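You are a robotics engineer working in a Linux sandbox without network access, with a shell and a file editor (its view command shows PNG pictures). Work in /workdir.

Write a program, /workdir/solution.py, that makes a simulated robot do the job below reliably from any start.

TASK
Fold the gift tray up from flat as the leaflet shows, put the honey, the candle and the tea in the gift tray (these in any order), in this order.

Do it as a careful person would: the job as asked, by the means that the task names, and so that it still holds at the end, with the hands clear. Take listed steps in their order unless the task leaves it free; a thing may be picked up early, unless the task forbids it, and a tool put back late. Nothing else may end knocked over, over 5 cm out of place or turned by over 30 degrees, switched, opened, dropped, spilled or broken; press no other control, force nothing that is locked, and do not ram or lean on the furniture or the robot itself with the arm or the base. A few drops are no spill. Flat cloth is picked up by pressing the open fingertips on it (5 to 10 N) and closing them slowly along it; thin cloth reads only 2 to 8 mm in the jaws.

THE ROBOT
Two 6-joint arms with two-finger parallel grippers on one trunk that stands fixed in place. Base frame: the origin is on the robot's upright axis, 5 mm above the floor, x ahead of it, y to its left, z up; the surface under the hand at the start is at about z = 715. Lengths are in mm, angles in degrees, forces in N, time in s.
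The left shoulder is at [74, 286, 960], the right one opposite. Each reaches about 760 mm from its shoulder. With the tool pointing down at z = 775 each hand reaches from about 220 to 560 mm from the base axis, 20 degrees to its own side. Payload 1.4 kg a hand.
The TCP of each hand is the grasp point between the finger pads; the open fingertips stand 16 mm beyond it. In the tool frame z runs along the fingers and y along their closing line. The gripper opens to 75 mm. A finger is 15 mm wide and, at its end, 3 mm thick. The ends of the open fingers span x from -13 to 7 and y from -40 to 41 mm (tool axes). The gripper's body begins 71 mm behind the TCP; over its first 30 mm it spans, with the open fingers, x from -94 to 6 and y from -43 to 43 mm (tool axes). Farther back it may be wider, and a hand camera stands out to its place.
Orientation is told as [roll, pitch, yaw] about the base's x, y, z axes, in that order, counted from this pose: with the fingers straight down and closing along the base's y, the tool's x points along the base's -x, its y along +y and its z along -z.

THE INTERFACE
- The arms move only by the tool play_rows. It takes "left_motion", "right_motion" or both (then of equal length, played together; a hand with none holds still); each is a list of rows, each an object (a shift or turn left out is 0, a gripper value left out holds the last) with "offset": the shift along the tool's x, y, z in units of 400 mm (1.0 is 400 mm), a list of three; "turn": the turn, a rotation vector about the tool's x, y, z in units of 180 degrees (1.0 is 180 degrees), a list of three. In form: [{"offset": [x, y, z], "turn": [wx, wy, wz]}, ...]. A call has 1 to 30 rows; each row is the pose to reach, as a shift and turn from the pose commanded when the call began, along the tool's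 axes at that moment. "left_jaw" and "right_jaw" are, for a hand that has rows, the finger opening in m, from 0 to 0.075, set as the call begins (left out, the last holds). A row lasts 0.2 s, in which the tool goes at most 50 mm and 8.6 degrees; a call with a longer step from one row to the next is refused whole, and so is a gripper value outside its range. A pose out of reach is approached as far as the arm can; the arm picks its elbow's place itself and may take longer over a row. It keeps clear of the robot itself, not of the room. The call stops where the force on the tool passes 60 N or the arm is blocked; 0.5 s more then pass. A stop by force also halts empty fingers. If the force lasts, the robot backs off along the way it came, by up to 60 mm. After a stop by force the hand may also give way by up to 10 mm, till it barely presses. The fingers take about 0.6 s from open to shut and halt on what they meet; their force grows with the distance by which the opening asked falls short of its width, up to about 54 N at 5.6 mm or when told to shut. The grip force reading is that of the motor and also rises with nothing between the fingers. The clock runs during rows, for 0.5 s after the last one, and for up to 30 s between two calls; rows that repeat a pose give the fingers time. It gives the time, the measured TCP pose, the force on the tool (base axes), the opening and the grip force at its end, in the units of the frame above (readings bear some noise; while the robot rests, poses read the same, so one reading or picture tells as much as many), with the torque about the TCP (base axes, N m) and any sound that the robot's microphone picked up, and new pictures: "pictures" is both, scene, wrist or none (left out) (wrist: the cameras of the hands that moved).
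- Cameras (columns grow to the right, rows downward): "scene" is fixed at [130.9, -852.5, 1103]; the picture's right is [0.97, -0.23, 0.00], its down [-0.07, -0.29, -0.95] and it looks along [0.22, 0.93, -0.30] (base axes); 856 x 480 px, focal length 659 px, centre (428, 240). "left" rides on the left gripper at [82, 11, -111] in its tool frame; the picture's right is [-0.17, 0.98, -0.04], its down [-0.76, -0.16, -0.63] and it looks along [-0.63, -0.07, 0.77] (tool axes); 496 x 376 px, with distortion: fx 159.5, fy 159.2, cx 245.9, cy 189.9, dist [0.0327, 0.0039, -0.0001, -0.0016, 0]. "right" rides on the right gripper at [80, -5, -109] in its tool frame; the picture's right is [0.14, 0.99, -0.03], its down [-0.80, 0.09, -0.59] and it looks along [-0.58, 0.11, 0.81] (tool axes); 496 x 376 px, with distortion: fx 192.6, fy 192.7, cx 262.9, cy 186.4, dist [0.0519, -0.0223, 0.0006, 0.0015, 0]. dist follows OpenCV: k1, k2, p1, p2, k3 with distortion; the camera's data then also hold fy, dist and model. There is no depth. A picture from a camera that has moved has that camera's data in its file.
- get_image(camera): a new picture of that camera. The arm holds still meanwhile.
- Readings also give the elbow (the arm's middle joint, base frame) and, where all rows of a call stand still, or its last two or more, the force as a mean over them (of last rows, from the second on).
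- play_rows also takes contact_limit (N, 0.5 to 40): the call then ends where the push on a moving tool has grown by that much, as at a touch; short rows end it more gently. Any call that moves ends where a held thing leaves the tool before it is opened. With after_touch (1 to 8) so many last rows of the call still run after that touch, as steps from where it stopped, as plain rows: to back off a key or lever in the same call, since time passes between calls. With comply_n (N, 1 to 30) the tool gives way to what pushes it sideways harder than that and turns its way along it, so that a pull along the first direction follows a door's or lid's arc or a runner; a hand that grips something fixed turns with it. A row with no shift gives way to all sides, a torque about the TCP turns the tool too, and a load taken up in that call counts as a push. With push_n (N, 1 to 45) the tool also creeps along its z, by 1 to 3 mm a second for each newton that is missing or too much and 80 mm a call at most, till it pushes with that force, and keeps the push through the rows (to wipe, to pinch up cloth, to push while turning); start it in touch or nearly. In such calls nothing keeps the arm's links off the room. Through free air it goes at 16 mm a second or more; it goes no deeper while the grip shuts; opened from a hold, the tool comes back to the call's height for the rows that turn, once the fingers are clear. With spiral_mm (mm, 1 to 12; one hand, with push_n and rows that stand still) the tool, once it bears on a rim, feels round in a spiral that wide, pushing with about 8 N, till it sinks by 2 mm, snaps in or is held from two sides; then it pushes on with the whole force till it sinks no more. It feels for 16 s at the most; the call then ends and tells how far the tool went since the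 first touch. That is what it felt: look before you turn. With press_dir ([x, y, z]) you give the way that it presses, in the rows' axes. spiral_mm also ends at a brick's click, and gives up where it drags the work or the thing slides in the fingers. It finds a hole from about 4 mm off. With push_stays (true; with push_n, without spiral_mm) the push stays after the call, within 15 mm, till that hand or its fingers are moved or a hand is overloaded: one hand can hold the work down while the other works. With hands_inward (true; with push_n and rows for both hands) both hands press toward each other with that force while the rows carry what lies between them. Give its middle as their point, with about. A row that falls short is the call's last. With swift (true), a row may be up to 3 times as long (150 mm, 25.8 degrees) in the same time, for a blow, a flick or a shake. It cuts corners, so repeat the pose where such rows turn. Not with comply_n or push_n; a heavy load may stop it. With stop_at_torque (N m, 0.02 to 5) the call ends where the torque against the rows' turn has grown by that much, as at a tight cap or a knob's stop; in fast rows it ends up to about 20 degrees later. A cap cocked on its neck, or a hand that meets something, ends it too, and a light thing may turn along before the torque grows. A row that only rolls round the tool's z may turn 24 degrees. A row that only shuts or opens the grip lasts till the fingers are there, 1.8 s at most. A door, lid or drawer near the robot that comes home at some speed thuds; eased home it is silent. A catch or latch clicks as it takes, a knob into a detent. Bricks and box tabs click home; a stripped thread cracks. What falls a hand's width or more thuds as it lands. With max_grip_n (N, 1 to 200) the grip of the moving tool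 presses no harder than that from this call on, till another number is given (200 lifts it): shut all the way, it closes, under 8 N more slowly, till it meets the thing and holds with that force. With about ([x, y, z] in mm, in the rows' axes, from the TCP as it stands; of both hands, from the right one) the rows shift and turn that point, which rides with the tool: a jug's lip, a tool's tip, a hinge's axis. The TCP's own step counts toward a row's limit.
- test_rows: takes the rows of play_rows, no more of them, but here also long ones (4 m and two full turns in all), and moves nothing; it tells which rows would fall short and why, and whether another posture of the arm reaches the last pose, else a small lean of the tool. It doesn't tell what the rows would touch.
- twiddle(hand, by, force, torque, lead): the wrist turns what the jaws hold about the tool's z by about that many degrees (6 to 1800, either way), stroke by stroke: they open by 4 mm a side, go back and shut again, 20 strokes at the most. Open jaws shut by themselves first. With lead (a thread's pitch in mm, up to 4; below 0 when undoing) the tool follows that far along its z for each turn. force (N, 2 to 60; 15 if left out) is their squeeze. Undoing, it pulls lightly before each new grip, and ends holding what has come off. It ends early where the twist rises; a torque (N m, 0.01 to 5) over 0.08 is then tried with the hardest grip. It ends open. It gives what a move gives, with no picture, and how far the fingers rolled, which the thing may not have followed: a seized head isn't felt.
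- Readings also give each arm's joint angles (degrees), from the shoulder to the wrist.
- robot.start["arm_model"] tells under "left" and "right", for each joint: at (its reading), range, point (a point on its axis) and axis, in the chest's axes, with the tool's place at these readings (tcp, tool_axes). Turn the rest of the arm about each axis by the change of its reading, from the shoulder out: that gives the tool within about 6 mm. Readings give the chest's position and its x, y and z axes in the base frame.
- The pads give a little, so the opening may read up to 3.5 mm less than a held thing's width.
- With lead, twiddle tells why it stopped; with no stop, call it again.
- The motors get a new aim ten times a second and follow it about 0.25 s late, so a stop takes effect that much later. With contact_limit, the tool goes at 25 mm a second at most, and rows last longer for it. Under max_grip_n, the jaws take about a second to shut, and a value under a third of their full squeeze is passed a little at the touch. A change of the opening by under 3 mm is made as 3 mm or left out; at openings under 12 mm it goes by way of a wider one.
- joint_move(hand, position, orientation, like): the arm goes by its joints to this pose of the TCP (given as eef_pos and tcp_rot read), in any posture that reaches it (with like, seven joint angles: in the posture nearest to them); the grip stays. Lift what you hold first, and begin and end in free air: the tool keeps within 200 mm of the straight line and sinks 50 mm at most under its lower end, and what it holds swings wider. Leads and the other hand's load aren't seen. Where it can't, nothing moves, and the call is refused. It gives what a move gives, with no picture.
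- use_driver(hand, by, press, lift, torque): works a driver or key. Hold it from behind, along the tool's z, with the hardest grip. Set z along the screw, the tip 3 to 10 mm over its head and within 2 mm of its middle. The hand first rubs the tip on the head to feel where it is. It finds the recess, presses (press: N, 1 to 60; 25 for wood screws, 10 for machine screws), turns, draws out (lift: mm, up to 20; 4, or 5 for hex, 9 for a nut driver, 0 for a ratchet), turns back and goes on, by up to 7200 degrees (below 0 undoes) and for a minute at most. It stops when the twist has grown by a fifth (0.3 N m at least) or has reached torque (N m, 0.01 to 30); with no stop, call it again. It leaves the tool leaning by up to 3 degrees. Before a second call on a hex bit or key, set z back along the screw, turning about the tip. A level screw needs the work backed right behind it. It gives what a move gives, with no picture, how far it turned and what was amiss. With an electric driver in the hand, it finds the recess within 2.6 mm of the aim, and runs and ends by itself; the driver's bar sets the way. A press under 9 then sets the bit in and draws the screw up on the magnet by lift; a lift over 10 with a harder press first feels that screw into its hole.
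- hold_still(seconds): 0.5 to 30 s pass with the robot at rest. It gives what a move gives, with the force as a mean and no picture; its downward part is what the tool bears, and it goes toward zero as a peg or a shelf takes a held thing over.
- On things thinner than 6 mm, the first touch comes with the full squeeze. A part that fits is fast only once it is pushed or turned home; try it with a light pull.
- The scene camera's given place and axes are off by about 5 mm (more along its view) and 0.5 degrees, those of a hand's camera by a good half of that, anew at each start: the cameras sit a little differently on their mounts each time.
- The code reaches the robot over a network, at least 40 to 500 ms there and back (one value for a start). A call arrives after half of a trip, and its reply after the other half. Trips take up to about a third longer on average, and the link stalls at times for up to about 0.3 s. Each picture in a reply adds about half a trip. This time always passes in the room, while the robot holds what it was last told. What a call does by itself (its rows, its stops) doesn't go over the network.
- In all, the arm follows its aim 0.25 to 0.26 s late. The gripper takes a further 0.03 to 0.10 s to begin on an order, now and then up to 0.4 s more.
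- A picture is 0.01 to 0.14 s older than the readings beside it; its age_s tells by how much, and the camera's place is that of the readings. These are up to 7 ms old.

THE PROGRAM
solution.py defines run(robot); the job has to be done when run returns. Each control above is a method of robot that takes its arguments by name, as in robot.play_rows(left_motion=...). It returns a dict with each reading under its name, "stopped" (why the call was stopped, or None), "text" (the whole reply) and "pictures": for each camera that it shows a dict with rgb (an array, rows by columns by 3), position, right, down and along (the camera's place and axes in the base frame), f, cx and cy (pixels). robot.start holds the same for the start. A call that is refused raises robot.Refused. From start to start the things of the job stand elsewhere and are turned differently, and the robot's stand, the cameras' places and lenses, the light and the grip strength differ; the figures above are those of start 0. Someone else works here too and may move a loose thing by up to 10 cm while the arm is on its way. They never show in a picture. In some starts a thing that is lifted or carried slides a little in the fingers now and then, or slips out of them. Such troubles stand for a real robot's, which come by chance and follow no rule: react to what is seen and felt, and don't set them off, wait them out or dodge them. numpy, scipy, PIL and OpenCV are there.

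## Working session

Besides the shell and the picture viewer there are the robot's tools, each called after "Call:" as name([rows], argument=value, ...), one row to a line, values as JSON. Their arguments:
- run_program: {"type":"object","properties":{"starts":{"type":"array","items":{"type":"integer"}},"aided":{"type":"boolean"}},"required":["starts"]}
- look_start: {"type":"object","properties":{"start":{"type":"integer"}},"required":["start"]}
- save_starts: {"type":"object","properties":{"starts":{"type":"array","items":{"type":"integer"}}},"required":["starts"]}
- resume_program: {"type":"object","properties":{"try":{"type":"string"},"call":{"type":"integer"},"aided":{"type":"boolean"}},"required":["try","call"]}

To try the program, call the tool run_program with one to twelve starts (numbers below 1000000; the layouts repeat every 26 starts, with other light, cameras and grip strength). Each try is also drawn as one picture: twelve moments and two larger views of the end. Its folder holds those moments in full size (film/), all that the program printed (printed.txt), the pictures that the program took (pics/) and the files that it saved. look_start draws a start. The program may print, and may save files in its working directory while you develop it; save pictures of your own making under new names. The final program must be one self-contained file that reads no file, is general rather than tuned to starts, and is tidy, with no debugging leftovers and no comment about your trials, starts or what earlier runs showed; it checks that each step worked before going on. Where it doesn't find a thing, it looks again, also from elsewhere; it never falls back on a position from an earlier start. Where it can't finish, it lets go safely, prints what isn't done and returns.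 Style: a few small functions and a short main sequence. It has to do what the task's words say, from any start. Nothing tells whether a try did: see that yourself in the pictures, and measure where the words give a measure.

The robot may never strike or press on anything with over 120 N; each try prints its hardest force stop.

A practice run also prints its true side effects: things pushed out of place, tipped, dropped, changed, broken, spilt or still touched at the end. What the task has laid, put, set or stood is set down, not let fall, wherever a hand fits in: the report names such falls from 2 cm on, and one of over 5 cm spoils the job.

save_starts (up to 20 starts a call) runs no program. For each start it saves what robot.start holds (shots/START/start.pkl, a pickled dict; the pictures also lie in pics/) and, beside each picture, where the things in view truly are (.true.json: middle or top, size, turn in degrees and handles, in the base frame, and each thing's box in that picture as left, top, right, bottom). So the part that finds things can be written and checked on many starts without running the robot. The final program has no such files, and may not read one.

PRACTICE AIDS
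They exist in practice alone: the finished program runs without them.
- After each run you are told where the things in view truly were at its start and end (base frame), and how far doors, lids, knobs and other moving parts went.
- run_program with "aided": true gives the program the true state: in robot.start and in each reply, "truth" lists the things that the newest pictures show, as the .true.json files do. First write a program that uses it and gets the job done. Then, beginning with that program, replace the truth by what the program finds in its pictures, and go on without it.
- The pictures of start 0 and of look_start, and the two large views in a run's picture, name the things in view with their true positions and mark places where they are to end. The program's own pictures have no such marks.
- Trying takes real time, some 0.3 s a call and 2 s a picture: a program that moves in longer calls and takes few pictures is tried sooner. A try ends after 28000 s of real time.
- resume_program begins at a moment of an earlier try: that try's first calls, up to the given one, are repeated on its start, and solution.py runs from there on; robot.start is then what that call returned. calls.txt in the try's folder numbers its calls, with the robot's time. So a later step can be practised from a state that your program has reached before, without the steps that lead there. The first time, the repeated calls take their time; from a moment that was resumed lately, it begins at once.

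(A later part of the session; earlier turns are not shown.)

```bash
cd /workdir && cat src/6_strokes.py
```

```text
# ---------------------------------------------------------------- strokes

def astride(H, x, y, z, roll, width, heading, tilt):
    """The hand closing across the crease H, its inner fingertip at (x, y, z), rolled inwards about the crease."""
    return H @ pose((x, y, z), (0, roll, 0)) @ hand((-width / 2, 0, abs(tilt) / 10), heading, (0, tilt))


def land(T, width, force, height=90, aside=(0, 0, 0)):
    """Come down on T, from a little aside, and bear on it."""
    above = pose(aside) @ T
    return [Key(raised(above, height), width), Key(raised(above, 40), width, rest=0, speed=80),
            Key(raised(above, 9), width, rest=0, speed=80), Key(raised(T, 7), width, exact=True),
            Key(raised(T, -2), width, speed=25), Key(raised(T, -2), width, -force * UP, rest=2)]


def hold_stroke(spot, tray):
    return land(tray.T @ spot, 0, 35)


def drag_stroke(route, spot, heading, tilt, tray):
    """Bear on the base and drag the tray along the route; this shifts it but cannot turn it."""
    grip, way = hand((0, spot, 3), heading, (tilt, 0)), (route[-1] - tray.T)[:3, 3]
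    slide = [Key(T @ grip, 0, 2.5 * way / norm(way) - 7 * UP, rest=0) for T in route]
    return land(tray.T @ grip, 0, 6) + slide + [Key(slide[-1].T, rest=3), Key(raised(slide[-1].T, 90), speed=100)]


def wall_stroke(name, spot, heading, tilt, roll, tray):
    """Pin the base with one finger, press the wall's edge with the other and roll the wall up with the hand.

    A wall that is more than half up is instead closed far over, so that it springs back to upright.
    """
    H, angle, length = tray.hinge(name), tray.angles[name], 53.5
    out, up = length * cos(angle), length * sin(angle)
    inset = min(50, (69.5 if angle < 12 else 72) - out)
    shut = max(13, inset * cos(roll) + 3 - inset * sin(roll) * np.tan(np.radians(75 - roll)))

    def at(a, width, z=-0.5):
        return astride(H, inset, spot, z, a, width, heading, tilt)

    def pinned(a, width, inwards=0, **how):
        push = np.r_[H[:3, :3] @ (inwards, 0, -35), H[:3, 1] * 35 * min(55, width * cos(a)) / 2]
        return Key(at(a, width), width, push, **how)

    def span(a):
        rise = np.clip((up + inset * sin(a)) / length, 0, 0.75)
        return min(out + inset, length * np.sqrt(1 - rise ** 2) + inset * cos(a))

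    keys = land(at(-2.5, 75, 1.5), 75, 35, 80, H[:3, 0] * (angle >= 12) * min(0, 62 - out - inset))
    if angle > 50:
        keys += [pinned(4, inset + 5), pinned(roll, inset + 5, 3)]
        keys += [pinned(roll, width, 5) for width in np.linspace(inset + 5, shut, 4)[1:]]
        keys += [pinned(roll, shut, 5, rest=27), pinned(roll, 40), pinned(roll - 10, 60), pinned(0, 70)]
    else:
        keys += [pinned(-2.5, 67)] if angle < 5 else []
        keys += [pinned(-2.5, span(0), jaw=shut, grip=14, rest=3)]
        keys += [pinned(a, span(a), 3, jaw=shut, grip=14, rest=8 * (a == roll)) for a in range(0, roll + 1, 8)]
        keys += [Key(at(a, 75), 75, -15 * UP, rest=a == 0, speed=80) for a in (roll, roll / 2, 0)]
    return keys + [Key(keys[-1].T, keys[-1].width), Key(raised(keys[-1].T, 80), keys[-1].width, speed=100)]


def grip_stroke(name, goal, route, spot, heading, tilt, tray):
    """Take a standing wall by its faces, move the tray along the route with it and turn the wall to goal."""
    def at(T, angle, radius=37):
        wall = T @ PANELS[name].hinge @ pose(turn=(0, angle, 0))
        return wall @ pose((-radius, spot, 0), (0, -90, 0)) @ hand((0, 0, 0), heading, (0, tilt))

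    now, shut = tray.angles[name], dict(jaw=0, grip=18)
    first, last = at(tray.T, now), at([tray.T, *route][-1], goal)
    keys = [Key(at(tray.T, now, 100), 45), Key(first, 45, exact=True), Key(first, 3, rest=3, **shut)]
    keys += [Key(at(T, now), 3, rest=0, **shut) for T in route]
    keys += [Key(last, 3, **shut) if route else Key(last, 3, -4 * UP, rest=10, **shut)]
    return keys + [Key(last, 50), Key(raised(last, -8), 30), Key(raised(last, 32), 30), Key(raised(last, 32), rest=2)]


def ear_stroke(name, heading, swivel, lean, tray):
    """Sweep an ear far round its crease with the shut fingers, so that it springs back to square."""
    H, angle, up = tray.hinge(name), tray.angles[name], np.sign(PANELS[name].corners[0, 1])
    low = fingers(0)[fingers(0)[:, 2] > -30]

    def at(a, off=0):
        s = (a + 25) / 181
        T = tray.T @ hand((0, 0, 0), heading + up * swivel * s, lean + 12 * s * (H[:3, 2] @ tray.T[:3, :2]))
        E = H @ pose(turn=(0, a, 0))
        bulge = (low[:, :3] @ T[:3, :3].T @ E[:3, 2] + low[:, 3]).max()
        T[:3, 3] = apply(E, (-48, up * np.interp(a, (0, 65, 90, 150), (12, 26, 24, 14)), -1.5 - off - bulge))
        return T

    keys = [Key(raised(at(angle, 10), 70)), Key(at(angle, 10))]
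    keys += [Key(at(a), rest=10 * (a == 156)) for a in np.linspace(angle, 156, 9)]
    return keys + [Key(at(115), rest=0), Key(at(78)), Key(raised(at(78), 65))]


def nudge_stroke(outer, spot, heading, tilt, lean, tray):
    """Press the shut fingers against the far edge of a flat end flap and curl it up by friction."""
    H, flat = tray.hinge(outer), tray.bent(dict.fromkeys(family(outer), 0))

    def at(a, off=0, z=0):
        E = flat.bent(dict(zip(family(outer), a * np.array([0.2, 0.4, 0.4])))).frame(family(outer)[-1])
        edge = apply(inv(H) @ E, (-52.2 - off, 0, 0))
        return astride(H, edge[0], spot, edge[2] + z, -lean - a / 5, 5, heading, tilt)

    keys = [Key(at(0, 7, 90)), Key(at(0, 7, 45), rest=0), Key(at(0, 7, 6), exact=True),
            Key(at(0, 7, -2), push=-3 * UP, speed=25), Key(at(0, 0, -2), push=H[:3, :3] @ (10, 0, -2), rest=2)]
    keys += [Key(at(a), push=(H @ pose(turn=(0, a, 0)))[:3, :3] @ (8, 0, 0.8 + a / 30), rest=1 + 6 * (a == 84))
             for a in range(12, 85, 12)]
    return keys + [Key(at(84, 25)), Key(at(0, 30, 110), rest=3)]


def end_stroke(outer, heading, tilt, lean, tray):
    """Scoop a lifted end flap up and over the ears, tuck it down inside and squeeze it till its tabs snap in."""
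    H = tray.hinge(outer)
    edge = min(-95, apply(inv(H) @ tray.frame(family(outer)[-1]), (-52.2, 0, -1.5))[0])
    scoop = [(edge - 15, 85, -lean, 0), (edge - 15, 45, -lean, 0), (edge - 15, 4, -lean, 0), (edge + 9, 4, -lean, 0),
             (-86, 20, -lean, 0), (-66, 43, -30, 0), (-38, 62, -22, 0), (-2, 67, -18, 0), (20, 66, -15, 0)]
    tuck = [(40, 62, -12, 65), (40, 45, -12, 65), (38, 22, 0, 45), (25, 15, 0, 28), (27, 12, 16, 39)]
    squeeze = [(23, 13, 16, 34), (18, 14, 8, 25), (10, 15, 0, 12), (9, 13, 8, 15), (9, 13, 14, 20), (9, 13, 20, 24)]
    leave = [(16, 14, 10, 40), (18, 14, 0, 35), (18, 90, 0, 35)]

    def key(x, z, roll, width, **how):
        return Key(astride(H, x, 0, z, roll, width, heading, tilt), width, grip=25, exact=(x, z) == (edge - 15, 4), **how)

    if tray.angles[outer] > 80:
        scoop, tuck = [], [(36, 90, 0, 55), (36, 20, 0, 55), tuck[-1]]
    return [key(*k) for k in scoop + tuck] + [key(*k, jaw=0, rest=2) for k in squeeze] + [key(*k) for k in leave]


# ---------------------------------------------------------------- plans: lists of (clearance, arm, stroke)

TILTS = (0, 10, -10, 20, -20)
SPOTS = (0, 35, -35, 70, -70)


def plan_wall(bench, name, tray):
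    angle = tray.angles[name]
    variants = product(bench.arms, SPOTS, (90, -90), TILTS[:1 if angle < 5 else 5], (34, 28) if angle > 50 else (40, 32))
    options = [(abs(spot) / 600 + abs(tilt) / 50 - roll / 30, arm, partial(wall_stroke, name, spot, heading, tilt, roll))
               for arm, spot, heading, tilt, roll in variants]
    return [bench.choose(options, tray, family(name))]


def grips(bench, name, goal, route):
    return [(abs(spot) / 600 + abs(tilt) / 70, arm, partial(grip_stroke, name, goal, route, spot, heading, tilt))
            for arm, spot, heading, tilt in product(bench.arms, SPOTS, (90, -90), TILTS)]


def plan_upright(bench, name, tray):
    return [bench.choose(grips(bench, name, 96, []), tray, family(name))]


def with_holder(bench, arm, options, tray, skip):
    """Have the other arm hold the base down at its own end, as upright as the working arm lets it."""
    def swept(choice):
        return np.vstack([choice[1].balls(key.T, key.width) for key in choice[2](tray)])

    holder = bench.other(arm)
    holds = [hand((x, y * holder.side, 3 + np.hypot(back, lean) / 7), heading, (back, lean * holder.side))
             for (x, back), (y, lean), heading in product(((0, 0), (0, -12), (20, -24)), ((62, 0), (62, 12), (55, 24)), range(-60, 61, 30))]
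    upright = [(2 * norm(T[:2, 2]) - 0.6 * holder.bears_on(tray.T @ T), holder, partial(hold_stroke, T)) for T in holds]
    remote = [(apply(T, (-45, 0, -180)) @ (0.3, -holder.side, 0) / 300, holder, partial(hold_stroke, T)) for T in holds]
    job = bench.choose(options, tray, skip, swept(bench.choose(remote, tray))[-51:])
    return [bench.choose(upright, tray, (), swept(job)), job]


def plan_ear(bench, name, tray):
    end, wall, _ = name.split()
    arm, sense = bench.arms[end == "right"], np.sign(PANELS[name].corners[0, 1])
    leans = [(0, 0)] + [(size, way) for size in (12, 24) for way in range(0, 360, 45)]
    options = []
    for heading, swivel, (size, way) in product(range(-135, 136, 15), (0, 45), leans):
        angles = np.array([0, 90, 156, 156])
        askew = heading + sense * (swivel * angles / 156 - angles) - (0 if wall == "front" else 180)
        leading = np.maximum(0, cos(askew) - 0.15).sum()  # the fingers' sloping side should trail
        options.append((size / 100 + swivel / 600 + leading / 4, arm,
                        partial(ear_stroke, name, heading, swivel, size * np.array([cos(way), sin(way)]))))
    return with_holder(bench, arm, options, tray, [name])


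def plan_nudge(bench, outer, tray):
    arm = bench.arms["right" in outer]
    options = [(abs(spot) / 200 + abs(tilt) / 50 + lean / 50, arm, partial(nudge_stroke, outer, spot, heading, tilt, lean))
               for spot, heading, tilt, lean in product((0, 10, -10), (90, -90), TILTS, (5, 15))]
    return with_holder(bench, arm, options, tray, family(outer))


def plan_end(bench, outer, tray):
    arm = bench.arms["right" in outer]
    options = [(abs(tilt) / 50 - lean / 40, arm, partial(end_stroke, outer, heading, tilt, lean))
               for heading, tilt, lean in product((90, -90), TILTS, (42, 35, 28))]
    return with_holder(bench, arm, options, tray, [name for name in PANELS if arm.name in name])


def plan_move(bench, route, tray):
    """Move the tray by a standing wall, or else by dragging it."""
    if tray.standing():
        return max(([bench.choose(grips(bench, wall, tray.angles[wall], route), tray, PANELS)]
                    for wall in tray.standing()), key=ease)
    options = [(abs(spot) / 200 + abs(tilt) / 60, arm, partial(drag_stroke, route, spot, heading, tilt))
               for arm, spot, heading, tilt in product(bench.arms, (0, 40, -40), range(-90, 91, 30), (0, -15, -30))]
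    return [bench.choose(options, tray)]


def ease(plan):
    return min(clearance for clearance, _, _ in plan)


def awkwardness(T):
    """How far a pose of the tray is from the one that both arms reach best."""
    return norm(((T[0, 3] - 385) / 40, T[1, 3] / 150, bearing(T[:3, 0]) / 14))


def routes(bench):
    """Ways to unlike poses on which the tray touches nothing and stays on the table, the handiest first."""
    tray = bench.tray
    rim, body = (apply(inv(tray.T), tray.rim(names)) for names in (PANELS, WALLS))

    def room(T):
        balls = np.c_[apply(T, rim), np.zeros(len(rim))]
        on_table = (apply(T, body) @ bench.brink[:3]).min() + bench.brink[3]
        return np.array([thing.gap(balls) for thing in bench.things.values()] + [on_table + 18])

    needed = np.minimum(room(tray.T) - 2, 18)
    moves = sorted(product((-15, 0, 15), (-20, 0, 20), (-6, 0, 6) if tray.standing() else (0,)), key=np.count_nonzero)
    found, seen = [((0, 0, 0), [tray.T])], {(0, 0, 0)}
    for (x, y, a), route in found:
        for cell in [(x + dx, y + dy, a + da) for dx, dy, da in moves]:
            if cell not in seen and abs(cell[0]) <= 135 and abs(cell[1]) <= 180 and abs(cell[2]) <= 54:
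                seen.add(cell)
                T = pose((*cell[:2], 0)) @ tray.T @ pose(turn=(0, 0, cell[2]))
                if (room(T) >= needed).all():
                    found.append((cell, route + [T]))
    given = []
    for cell, route in sorted(found, key=lambda f: awkwardness(f[1][-1]) + norm(f[0][:2]) / 150):
        if all((np.abs(np.subtract(cell, other)) > (20, 25, 7)).any() for other in given):
            given.append(cell)
            yield route
```

```bash
cd /workdir && cat src/7_fold.py src/8_pack.py src/9_main.py src/debug.py src/state.py
```

```text
# ---------------------------------------------------------------- folding

def make(bench, arm, stroke):
    """Go to a stroke's start, look at the tray from there and make the stroke."""
    planned = bench.tray.T
    bench.release(arm)
    bench.travel(arm, stroke(bench.tray)[0])
    track(bench, arm)
    if steps(planned, bench.tray.T, 22, 7) > 1:
        raise Setback("the tray has moved")
    keys = stroke(bench.tray)
    arm.follow(keys)
    for _ in range(3):
        if arm.width > 1 and not keys[-1].width:  # the card clings to a pad: set it down again
            arm.follow(keys[-5:])


def perform(bench, plan, worked=None):
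    """Carry out a plan, the other hand holding the tray or at rest, and look at the result."""
    if ease(plan) < 0:
        raise Setback("there is no room for the hands")
    _, arm, stroke = plan[-1]
    other = bench.other(arm)
    if len(plan) == 1:
        bench.park(other)
    elif not other.bears_on(plan[0][2](bench.tray)[-1].T):
        bench.park(arm)
        make(bench, other, plan[0][2])
    make(bench, arm, stroke)
    (track if stroke.func is nudge_stroke else inspect)(bench, arm, worked)


def centre(bench):
    """Move the tray to where both arms reach it best."""
    for route in islice(routes(bench), 4):
        if awkwardness(route[-1]) < awkwardness(bench.tray.T) - 0.6:
            plan = plan_move(bench, route, bench.tray)
            if ease(plan) > 0.2:
                return perform(bench, plan)


def plan_room(bench, planner, now):
    """A move of the tray after which a plan comes out with more ease than now, or None."""
    best, choice = max(0, now + 0.15), None
    for route in islice(routes(bench), 80 if now < 0 else 10):
        score = ease(planner(bench.tray.moved(route[-1])))
        if score > best:
            move = plan_move(bench, route, bench.tray)
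            if ease(move) > 0:
                best, choice = score, move
        if best > 0.55:
            break
    return choice


def work(bench, planner, name):
    """Work on a panel, moving the tray first if the hands lack room."""
    planner = partial(planner, bench, name)
    plan = planner(bench.tray)
    move = plan_room(bench, planner, ease(plan)) if ease(plan) < 0.25 else None
    if move:
        perform(bench, move)
        plan = planner(bench.tray)
    perform(bench, plan, name)


def repeat(bench, step, done, tries, what):
    """Do step until done() tells that it has worked."""
    for _ in range(tries):
        if done():
            return
        try:
            bench.recover()
            step()
        except (Setback, bench.robot.Refused) as trouble:
            print("Trying again to %s: %s" % (what, trouble))
    if not done():
        raise GivenUp(what)


def fold(bench, planner, name, least, tries):
    repeat(bench, partial(work, bench, planner, name), lambda: bench.tray.angles[name] >= least, tries, "fold the " + name)


def close_end(bench, outer):
    """Lift an end flap, or roll it over if it is lifted; it is shut once its tabs have clicked and it stays upright."""
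    clicks = sum(arm.clicks for arm in bench.arms)
    try:
        lifted = bench.tray.rim(family(outer))[:, 2].max() > bench.tray.T[2, 3] + 17
        work(bench, plan_end if lifted else plan_nudge, outer)
    finally:
        bench.tabs[outer] += sum(arm.clicks for arm in bench.arms) - clicks
    if abs(bench.tray.angles[outer] - 90) > 10:
        bench.tabs[outer] = 0
    if bench.tabs[outer] >= 2:
        bench.tray = bench.tray.bent({name: 90 for name in PANELS if name.startswith(outer.split()[0])})


def fold_tray(bench):
    """As the leaflet shows: the long walls up, their ears in, each end flap up, over and down into its slots."""
    for wall in sorted(WALLS, key=lambda wall: -ease(plan_wall(bench, wall, bench.tray))):
        fold(bench, plan_wall, wall, 78, 10)
        with suppress(Setback):
            centre(bench)
    for ear in (name for name in PANELS if "ear" in name):
        fold(bench, plan_ear, ear, 68, 5)
    for wall in WALLS:
        with suppress(GivenUp):
            fold(bench, plan_upright, wall, 88, 1)
    for end in ENDS:
        outer = end + " outer"
        repeat(bench, partial(close_end, bench, outer), lambda: bench.tabs[outer] >= 2, 8, "close the %s end" % end)
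    bench.tray = bench.tray.bent(dict.fromkeys(PANELS, 90))


# ---------------------------------------------------------------- packing

GRIPS = {"honey": 22, "candle": 16, "tea": 2.5}
BERTHS = [(-24, 56), (-24, -56), (24, 0)]


def pick_stroke(bench, name, heading, tilt, slack, _):
    """Take an item by its sides, a little below its top, and lift it."""
    item = bench.things[name]
    footing, height = item.footing(), np.ptp(item.corners()[:, 2])
    T = footing @ pose((0, 0, max(22, height - 22)), (0, 0, heading)) @ hand((0, 0, 0), 0, (tilt, 0)) @ pose((3, 0, 14))
    width = np.ptp(item.corners() @ T[:3, 1])
    wide, hold = min(75, width + slack), dict(jaw=0, grip=GRIPS[name])
    return [Key(raised(T @ pose((0, 0, -45)), 40), wide), Key(T @ pose((0, 0, -45)), wide, rest=0), Key(T, wide, exact=True),
            Key(T, width, rest=6, **hold), Key(raised(T, 80), width, load=item.moved(inv(T) @ item.T), **hold)]


def put_stroke(held, spot, heading, tray):
    """Set the item of the key held down in the tray, press it lightly on the base and let go."""
    hold = inv(held.load.moved(held.T @ held.load.T).footing()) @ held.T
    T = tray.T @ pose((*spot, 3), (0, 0, heading + 90 - bearing(hold[:3, 1]))) @ hold
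    width, wide, shut = held.width, min(75, held.width + 16), dict(jaw=0, grip=held.grip, load=held.load)
    return [Key(raised(T, 75), width, **shut), Key(raised(T, 40), width, rest=0, **shut),
            Key(raised(T, 16), width, exact=True, **shut), Key(raised(T, -2), width, -2 * UP, speed=25, rest=2, **shut),
            Key(raised(T, -2), wide, rest=3), Key(raised(T, 30), wide, rest=0, speed=40), Key(raised(T, 80), wide)]


def plan_pick(bench, name):
    item = bench.things[name]
    any_way = item.radius and item.T[2, 2] > 0.5
    options = []
    for arm, heading, tilt, slack in product(bench.arms, range(0, 360, 15 if any_way else 90), (0, -15, 15, -30, -40, -50), (34, 18)):
        width = np.ptp(item.corners() @ (item.footing() @ pose(turn=(0, 0, heading)))[:3, 1])
        cost = abs(tilt) / 100 + width / 50 - slack / 80 + distance(arm.foot, item.T) / 2000
        options += [(cost, arm, partial(pick_stroke, bench, name, heading, tilt, slack))] * int(width < 62)
    return bench.choose(options, bench.tray, [name])


def plan_put(bench, arm, held):
    shifts = [(0, 0), (10, 0), (-10, 0), (0, 8), (0, -8), (0, 25), (0, -25), (48, 0), (-48, 0)]
    options = [(norm(shift) / 80, arm, partial(put_stroke, held, np.add(berth, shift), heading))
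               for berth, shift, heading in product(BERTHS, shifts, range(-135, 136, 15))]
    return bench.choose(options, bench.tray)[2]


def refit(bench, view, name):
    """Refit an item to the view; if it is not where it was thought to be, it has gone astray."""
    item = bench.things.pop(name)
    fitted, error = fit_item([item_evidence(view, bench.things.values(), bench.tray)], item, False)
    if error < 0.15 and distance(item.T, fitted.T) < 18:
        bench.things[name] = fitted
    else:
        bench.astray[name] = item


def round_up(bench):
    """Find the items that have gone astray, looking first where they were last."""
    for name, item in list(bench.astray.items()):
        arm = min(bench.arms, key=lambda arm: distance(arm.foot, item.T))
        bench.park(bench.other(arm))
        inspect(bench, arm)
        views = [bench.view(arm.name)]
        for heading, aside in ((30, 40), (-30, -40)):
            bench.hover(arm, np.r_[item.T[:2, 3] + (0, aside), bench.tray.T[2, 3]], 170, heading)
            views.append(bench.view(arm.name))
        bench.things[name] = search(bench, item, views, False)
        del bench.astray[name]


def take(bench, name):
    """Pick an item up; gives the arm and the keys that it went through."""
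    clearance, arm, stroke = plan_pick(bench, name)
    if clearance < 0:
        raise Setback("there is no room to take the " + name)
    bench.park(bench.other(arm))
    bench.release(arm)
    bench.travel(arm, stroke(bench.tray)[0])
    refit(bench, bench.view(arm.name, near=bench.things[name]), name)
    if bench.astray:
        raise Setback("the %s has moved" % name)
    keys = stroke(bench.tray)
    bench.astray[name] = bench.things.pop(name)
    arm.follow(keys)
    if arm.width < 25:
        raise Setback("the %s is not in the jaws" % name)
    return arm, keys


def carry(bench, name):
    """Take one item to the tray and see that it, and all that were there, are in it."""
    arm, pick = take(bench, name)
    held = pick[-1]
    try:
        bench.travel(arm, plan_put(bench, arm, held)(bench.tray)[0])
        track(bench, arm, load=held.load)
        put = plan_put(bench, arm, held)(bench.tray)
        bench.travel(arm, put[0])
    except Setback:
        bench.astray[name] = held.load.moved(arm.here() @ held.load.T)
        if arm.width > 25:
            bench.travel(arm, held)
            arm.follow(pick[::-1])
        raise
    arm.follow(put[1:4])
    bench.astray[name] = held.load.moved(raised(put[3].T, 2) @ held.load.T)
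    arm.follow(put[4:])
    bench.things[name] = bench.astray.pop(name)
    inspect(bench, arm)
    view = bench.view(arm.name)
    for packed in [name for name in GRIPS if name not in unpacked(bench)]:
        refit(bench, view, packed)


def unpacked(bench):
    def inside(item):
        return (np.abs(apply(inv(bench.tray.T), item.T[:3, 3])[:2]) < (54, 82)).all()

    return [name for name in GRIPS if name in bench.astray or not inside(bench.things[name])]


def pack_next(bench):
    round_up(bench)
    if unpacked(bench):
        carry(bench, max(unpacked(bench), key=lambda name: plan_pick(bench, name)[0]))


def pack(bench):
    with suppress(Setback):
        centre(bench)
    repeat(bench, partial(pack_next, bench), lambda: not unpacked(bench), 12, "put all three items in the tray")


# ---------------------------------------------------------------- the job

def withdraw(bench):
    """Take both hands clear of the work."""
    for arm in sorted(bench.arms, key=lambda arm: arm.push.any()) * 2:
        with suppress(Setback, bench.robot.Refused):
            bench.recover()
            bench.park(arm)


def run(robot):
    bench = Bench(robot)
    try:
        repeat(bench, partial(survey, bench), lambda: bench.brink is not None, 3, "find the tray and the three items")
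        fold_tray(bench)
        pack(bench)
        print("Done: the tray is folded and the honey, the candle and the tea stand in it.")
    except GivenUp as step:
        print("Not done: could not %s; the steps after it are left undone." % step)
    withdraw(bench)

LOG = open('log.txt', 'w'); OUT = print
def print(*a, **k): OUT(*a, **k, file=LOG, flush=True)
class Spy:
    def __init__(s, robot):
        s.robot = robot; s.start = robot.start; s.Refused = robot.Refused; s.n = 0; s.truth = {}; s.note(robot.start)
    def note(s, r):
        s.truth.update({t['name'].replace('gift tray ', ''): t for t in r.get('truth') or []}); s.last = r; s.time = r.get('time', getattr(s, 'time', 0))
        for line in r.get('text', '').split('\n'):
            if not line.startswith(('time', 'left_', 'right_', 'chest', 'taken', 'left joints', 'right joints')): print('#%d TEXT' % s.n, line)
    def __getattr__(s, name):
        def call(**kw):
            s.n += 1; r = getattr(s.robot, name)(**kw); s.note(r); return r
        return call
def wrap(name, after=None, before=None, owner=None):
    f = getattr(owner, name) if owner else globals()[name]
    def g(*a, **k):
        x = before(*a, **k) if before else None; r = None
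        try:
            r = f(*a, **k); return r
        finally:
            if after: after(r, x, *a, **k)
    setattr(owner, name, g) if owner else globals().__setitem__(name, g)
RECORD = []
def on_view(r, x, b, camera, picture=None, near=None, load=None):
    p = b.robot.last['pictures'][camera]; cv2.imwrite('v%04d.png' % b.robot.n, np.ascontiguousarray(p['rgb'][..., ::-1]))
    RECORD.append(dict(n=b.robot.n, camera=camera, picture={k: v for k, v in p.items() if k != 'rgb'}, state=freeze(b), truth=dict(b.robot.truth), load=load and vars(load), by=[f.name for f in traceback.extract_stack()[-6:] if f.name not in ('g', 'on_view')]))
def on_track(r, x, b, arm, worked=None, load=None):
    T = b.robot.truth; RECORD[-1]['worked'] = worked
    if not T: return print('#%d track' % b.robot.n, P(b.tray.T), ' '.join('%s=%d' % (short(n), a) for n, a in b.tray.angles.items() if a))
    print('#%d track' % b.robot.n, tray_report(b.tray, T)); t = true_tray(T); t.T = GAUGE @ t.T
    if HELP and (distance(t.T, b.tray.T) > 10 or max(abs(t.angles[n] - b.tray.angles[n]) for n in PANELS if 'top' not in n and 'inner' not in n) > 12): print('#%d BAD' % b.robot.n); b.tray = t
def on_survey(r, x, b):
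    T = b.robot.truth
    for a in b.arms: print('error', a.error)
    if T:
        print('#%d survey' % b.robot.n, tray_report(b.tray, T), b.tray.facing * true_tray(T).facing)
        GAUGE[:3, 3] = (b.tray.T - true_tray(T).T)[:3, 3]
        for n in GRIPS:
            if n in b.things: print('  ', item_report(b.things[n], T, n))
def on_refit(r, x, b, view, name):
    RECORD[-1]['item'] = name; print('#%d refit' % b.robot.n, name in b.things, item_report({**b.things, **b.astray}[name], b.robot.truth, name))
def on_round(r, x, b):
    for n in x: print('#%d found' % b.robot.n, n in b.things and item_report(b.things[n], b.robot.truth, n), n in b.things and b.things[n].T[2, 2])
def on_perform(b, plan, worked=None):
    print('#%d t%d PLAN' % (b.robot.n, b.robot.time), ' + '.join('%.1f %s %s %s' % (c, a.name[0], s.func.__name__, [x for x in s.args if np.size(x) < 4]) for c, a, s in plan))
def on_play(r, x, arm, track, jaw=None, grip=None):
    W = inv(BENCH[0].tray.T); p, g = (W @ arm.here())[:3, 3], (W @ arm.target())[:3, 3]; T = arm.robot.truth
    print('   .%d' % arm.robot.n, arm.name[0], p.round().astype(int), 'err', (p - g).round().astype(int), 'F', (W[:3, :3] @ arm.reply[arm.name + '_force']).round().astype(int), 'w', arm.width, 'g', arm.reply[arm.name + '_gripper_force'],
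          P(true_tray(T).T) + (' z%d tilt%d ' % (dz, T['gift tray']['tilt']) if abs(dz := (GAUGE @ true_tray(T).T - BENCH[0].tray.T)[2, 3]) > 4 or T['gift tray']['tilt'] > 1 else ' ') + ' '.join('%s=%d' % (short(n), a) for n, a in true_tray(T).angles.items() if abs(a) > 1) + ''.join(' %s=%s' % (n[0].upper(), ','.join('%d' % round(v) for v in [*apply(W @ GAUGE, T[n]['centre']) - (0, 0, T[n]['size'][2] / 2), T[n]['tilt']])) for n in GRIPS if n in T and min(BENCH[0].tabs.values()) > 1) if 'gift tray' in T else '')
def on_step(b, *a):
    pickle.dump((freeze(b), b.robot.n, b.robot.truth), open('s%d.pkl' % b.robot.n, 'wb')); print('#%d t%d STEP' % (b.robot.n, b.robot.time), a[-1])
wrap('view', on_view, owner=Bench); wrap('track', on_track); wrap('survey', on_survey); wrap('refit', on_refit); wrap('perform', before=on_perform); wrap('play', on_play, owner=Arm)
wrap('work', before=on_step); wrap('pack_next', before=lambda b: on_step(b, 'pack')); wrap('round_up', on_round, lambda b: list(b.astray))
wrap('calibrate', lambda r, x, b, s: print('cal %d rms %.2f' % (len(s), r)))
BENCH = []; wrap('__init__', lambda r, x, b, robot: BENCH.append(b), owner=Bench)
main = run
def run(robot):
    spy = Spy(robot); t0 = time.process_time()
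    try:
        if RESUME:
            d, spy.n, truth = pickle.load(open('/workdir/runs/%s.pkl' % RESUME, 'rb')); spy.truth = {**truth, **spy.truth}
            def init(b, robot):
                vars(b).update(vars(thaw(robot, d))); BENCH.append(b)
                for a in b.arms: a.note(robot.start)
            Bench.__init__ = init
        experiment(Bench(spy)) if 'experiment' in globals() else main(spy)
    except Exception:
        print(traceback.format_exc())
    pickle.dump(RECORD, open('record.pkl', 'wb')); print('END calls', spy.n, 'time', spy.time, 'cpu %d' % (time.process_time() - t0))
    OUT(''.join([l[:150].rstrip() + '\n' for l in open('log.txt') if l.startswith(('Trying', 'Done', 'Not done', 'END')) or 'BAD' in l or 'Error' in l][-8:]))

import pickle, traceback, time, copy
np.set_printoptions(precision=1, suppress=True, linewidth=220)
GAUGE = np.eye(4)
def freeze(b):
    b.gauge = GAUGE
    return copy.deepcopy(dict(arms=[{k: v for k, v in vars(a).items() if k not in ('robot', 'reply')} for a in b.arms], tray=vars(b.tray), things={n: vars(t) for n, t in b.things.items()}, astray={n: vars(t) for n, t in b.astray.items()},
                rest={k: v for k, v in vars(b).items() if k not in ('robot', 'arms', 'tray', 'things', 'astray')}))
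def build(c, d):
    o = c.__new__(c); vars(o).update(copy.deepcopy(d)); return o
def thaw(robot, d):
    b = build(Bench, d['rest']); b.robot = robot; b.arms = [build(Arm, a) for a in d['arms']]; b.tray = build(Tray, d['tray']); b.things = {n: build(Solid, t) for n, t in d['things'].items()}
    b.astray = {n: build(Solid, t) for n, t in d.get('astray', {}).items()}; vars(b).setdefault('tabs', {'left outer': 2 * (b.tray.angles['left outer'] > 80), 'right outer': 2 * (b.tray.angles['right outer'] > 80)})
    b.tray = b.tray.bent({n: 90 for n in PANELS if b.tabs.get(n.split()[0] + ' outer', 0) > 1})
    for a in b.arms: a.robot = robot
    GAUGE[:] = getattr(b, 'gauge', np.eye(4))
    return b
def true_tray(T):
    t = T['gift tray']; flip = t['yaw'] > 0
    sw = {'left': 'right', 'right': 'left', 'front': 'back', 'back': 'front'} if flip else {}
    sw.update(outer='outer wall', top='wall top', inner='inner wall')
    return Tray(pose(np.array(t['centre']) - [0, 0, 1.5], (0, 0, (t['yaw'] + 180) % 180 - 90)), {n: T.get(' '.join(sw.get(w, w) for w in n.split()), {'now': 0})['now'] for n in PANELS}, 1 - 2 * flip)
def true_item(T, n):
    t = T[n]; h = np.array(t['size']) / 2; F = pose(t['centre'], (0, 0, t['yaw']))
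    return Solid(F, h) if n == 'tea' else Solid(F, (0, 0, h[2]), h[0])
def short(n): return ''.join(w[0] for w in n.split()).upper()
def P(T): return '(%d,%d,%d)' % (T[0, 3], T[1, 3], round(bearing(T[:3, 0])))
def tray_report(tray, T):
    t = true_tray(T); D = inv(GAUGE @ t.T) @ tray.T
    return '%s d%s %.1f tilt%d ' % (P(t.T), D[:3, 3], bearing(D[:3, 0]), T['gift tray']['tilt']) + ' '.join('%s=%d%+d' % (short(n), a, round(tray.angles[n] - a)) for n, a in t.angles.items() if abs(a) > 1 or abs(tray.angles[n]) > 1)
def item_report(s, T, n):
    if n not in T: return '%s %s %s r%d' % (n, P(s.T), s.half * 2, s.radius)
    t = true_item(T, n)
    return '%s %s d%s size%s r%.1f yaw%d tilt%d' % (n, P(t.T), (s.T - GAUGE @ t.T)[:3, 3], 2 * (s.half - t.half), s.radius - t.radius, (bearing(s.T[:3, 0]) - bearing(t.T[:3, 0]) + 90) % 180 - 90 if n == 'tea' else 0, T[n]['tilt'])
```

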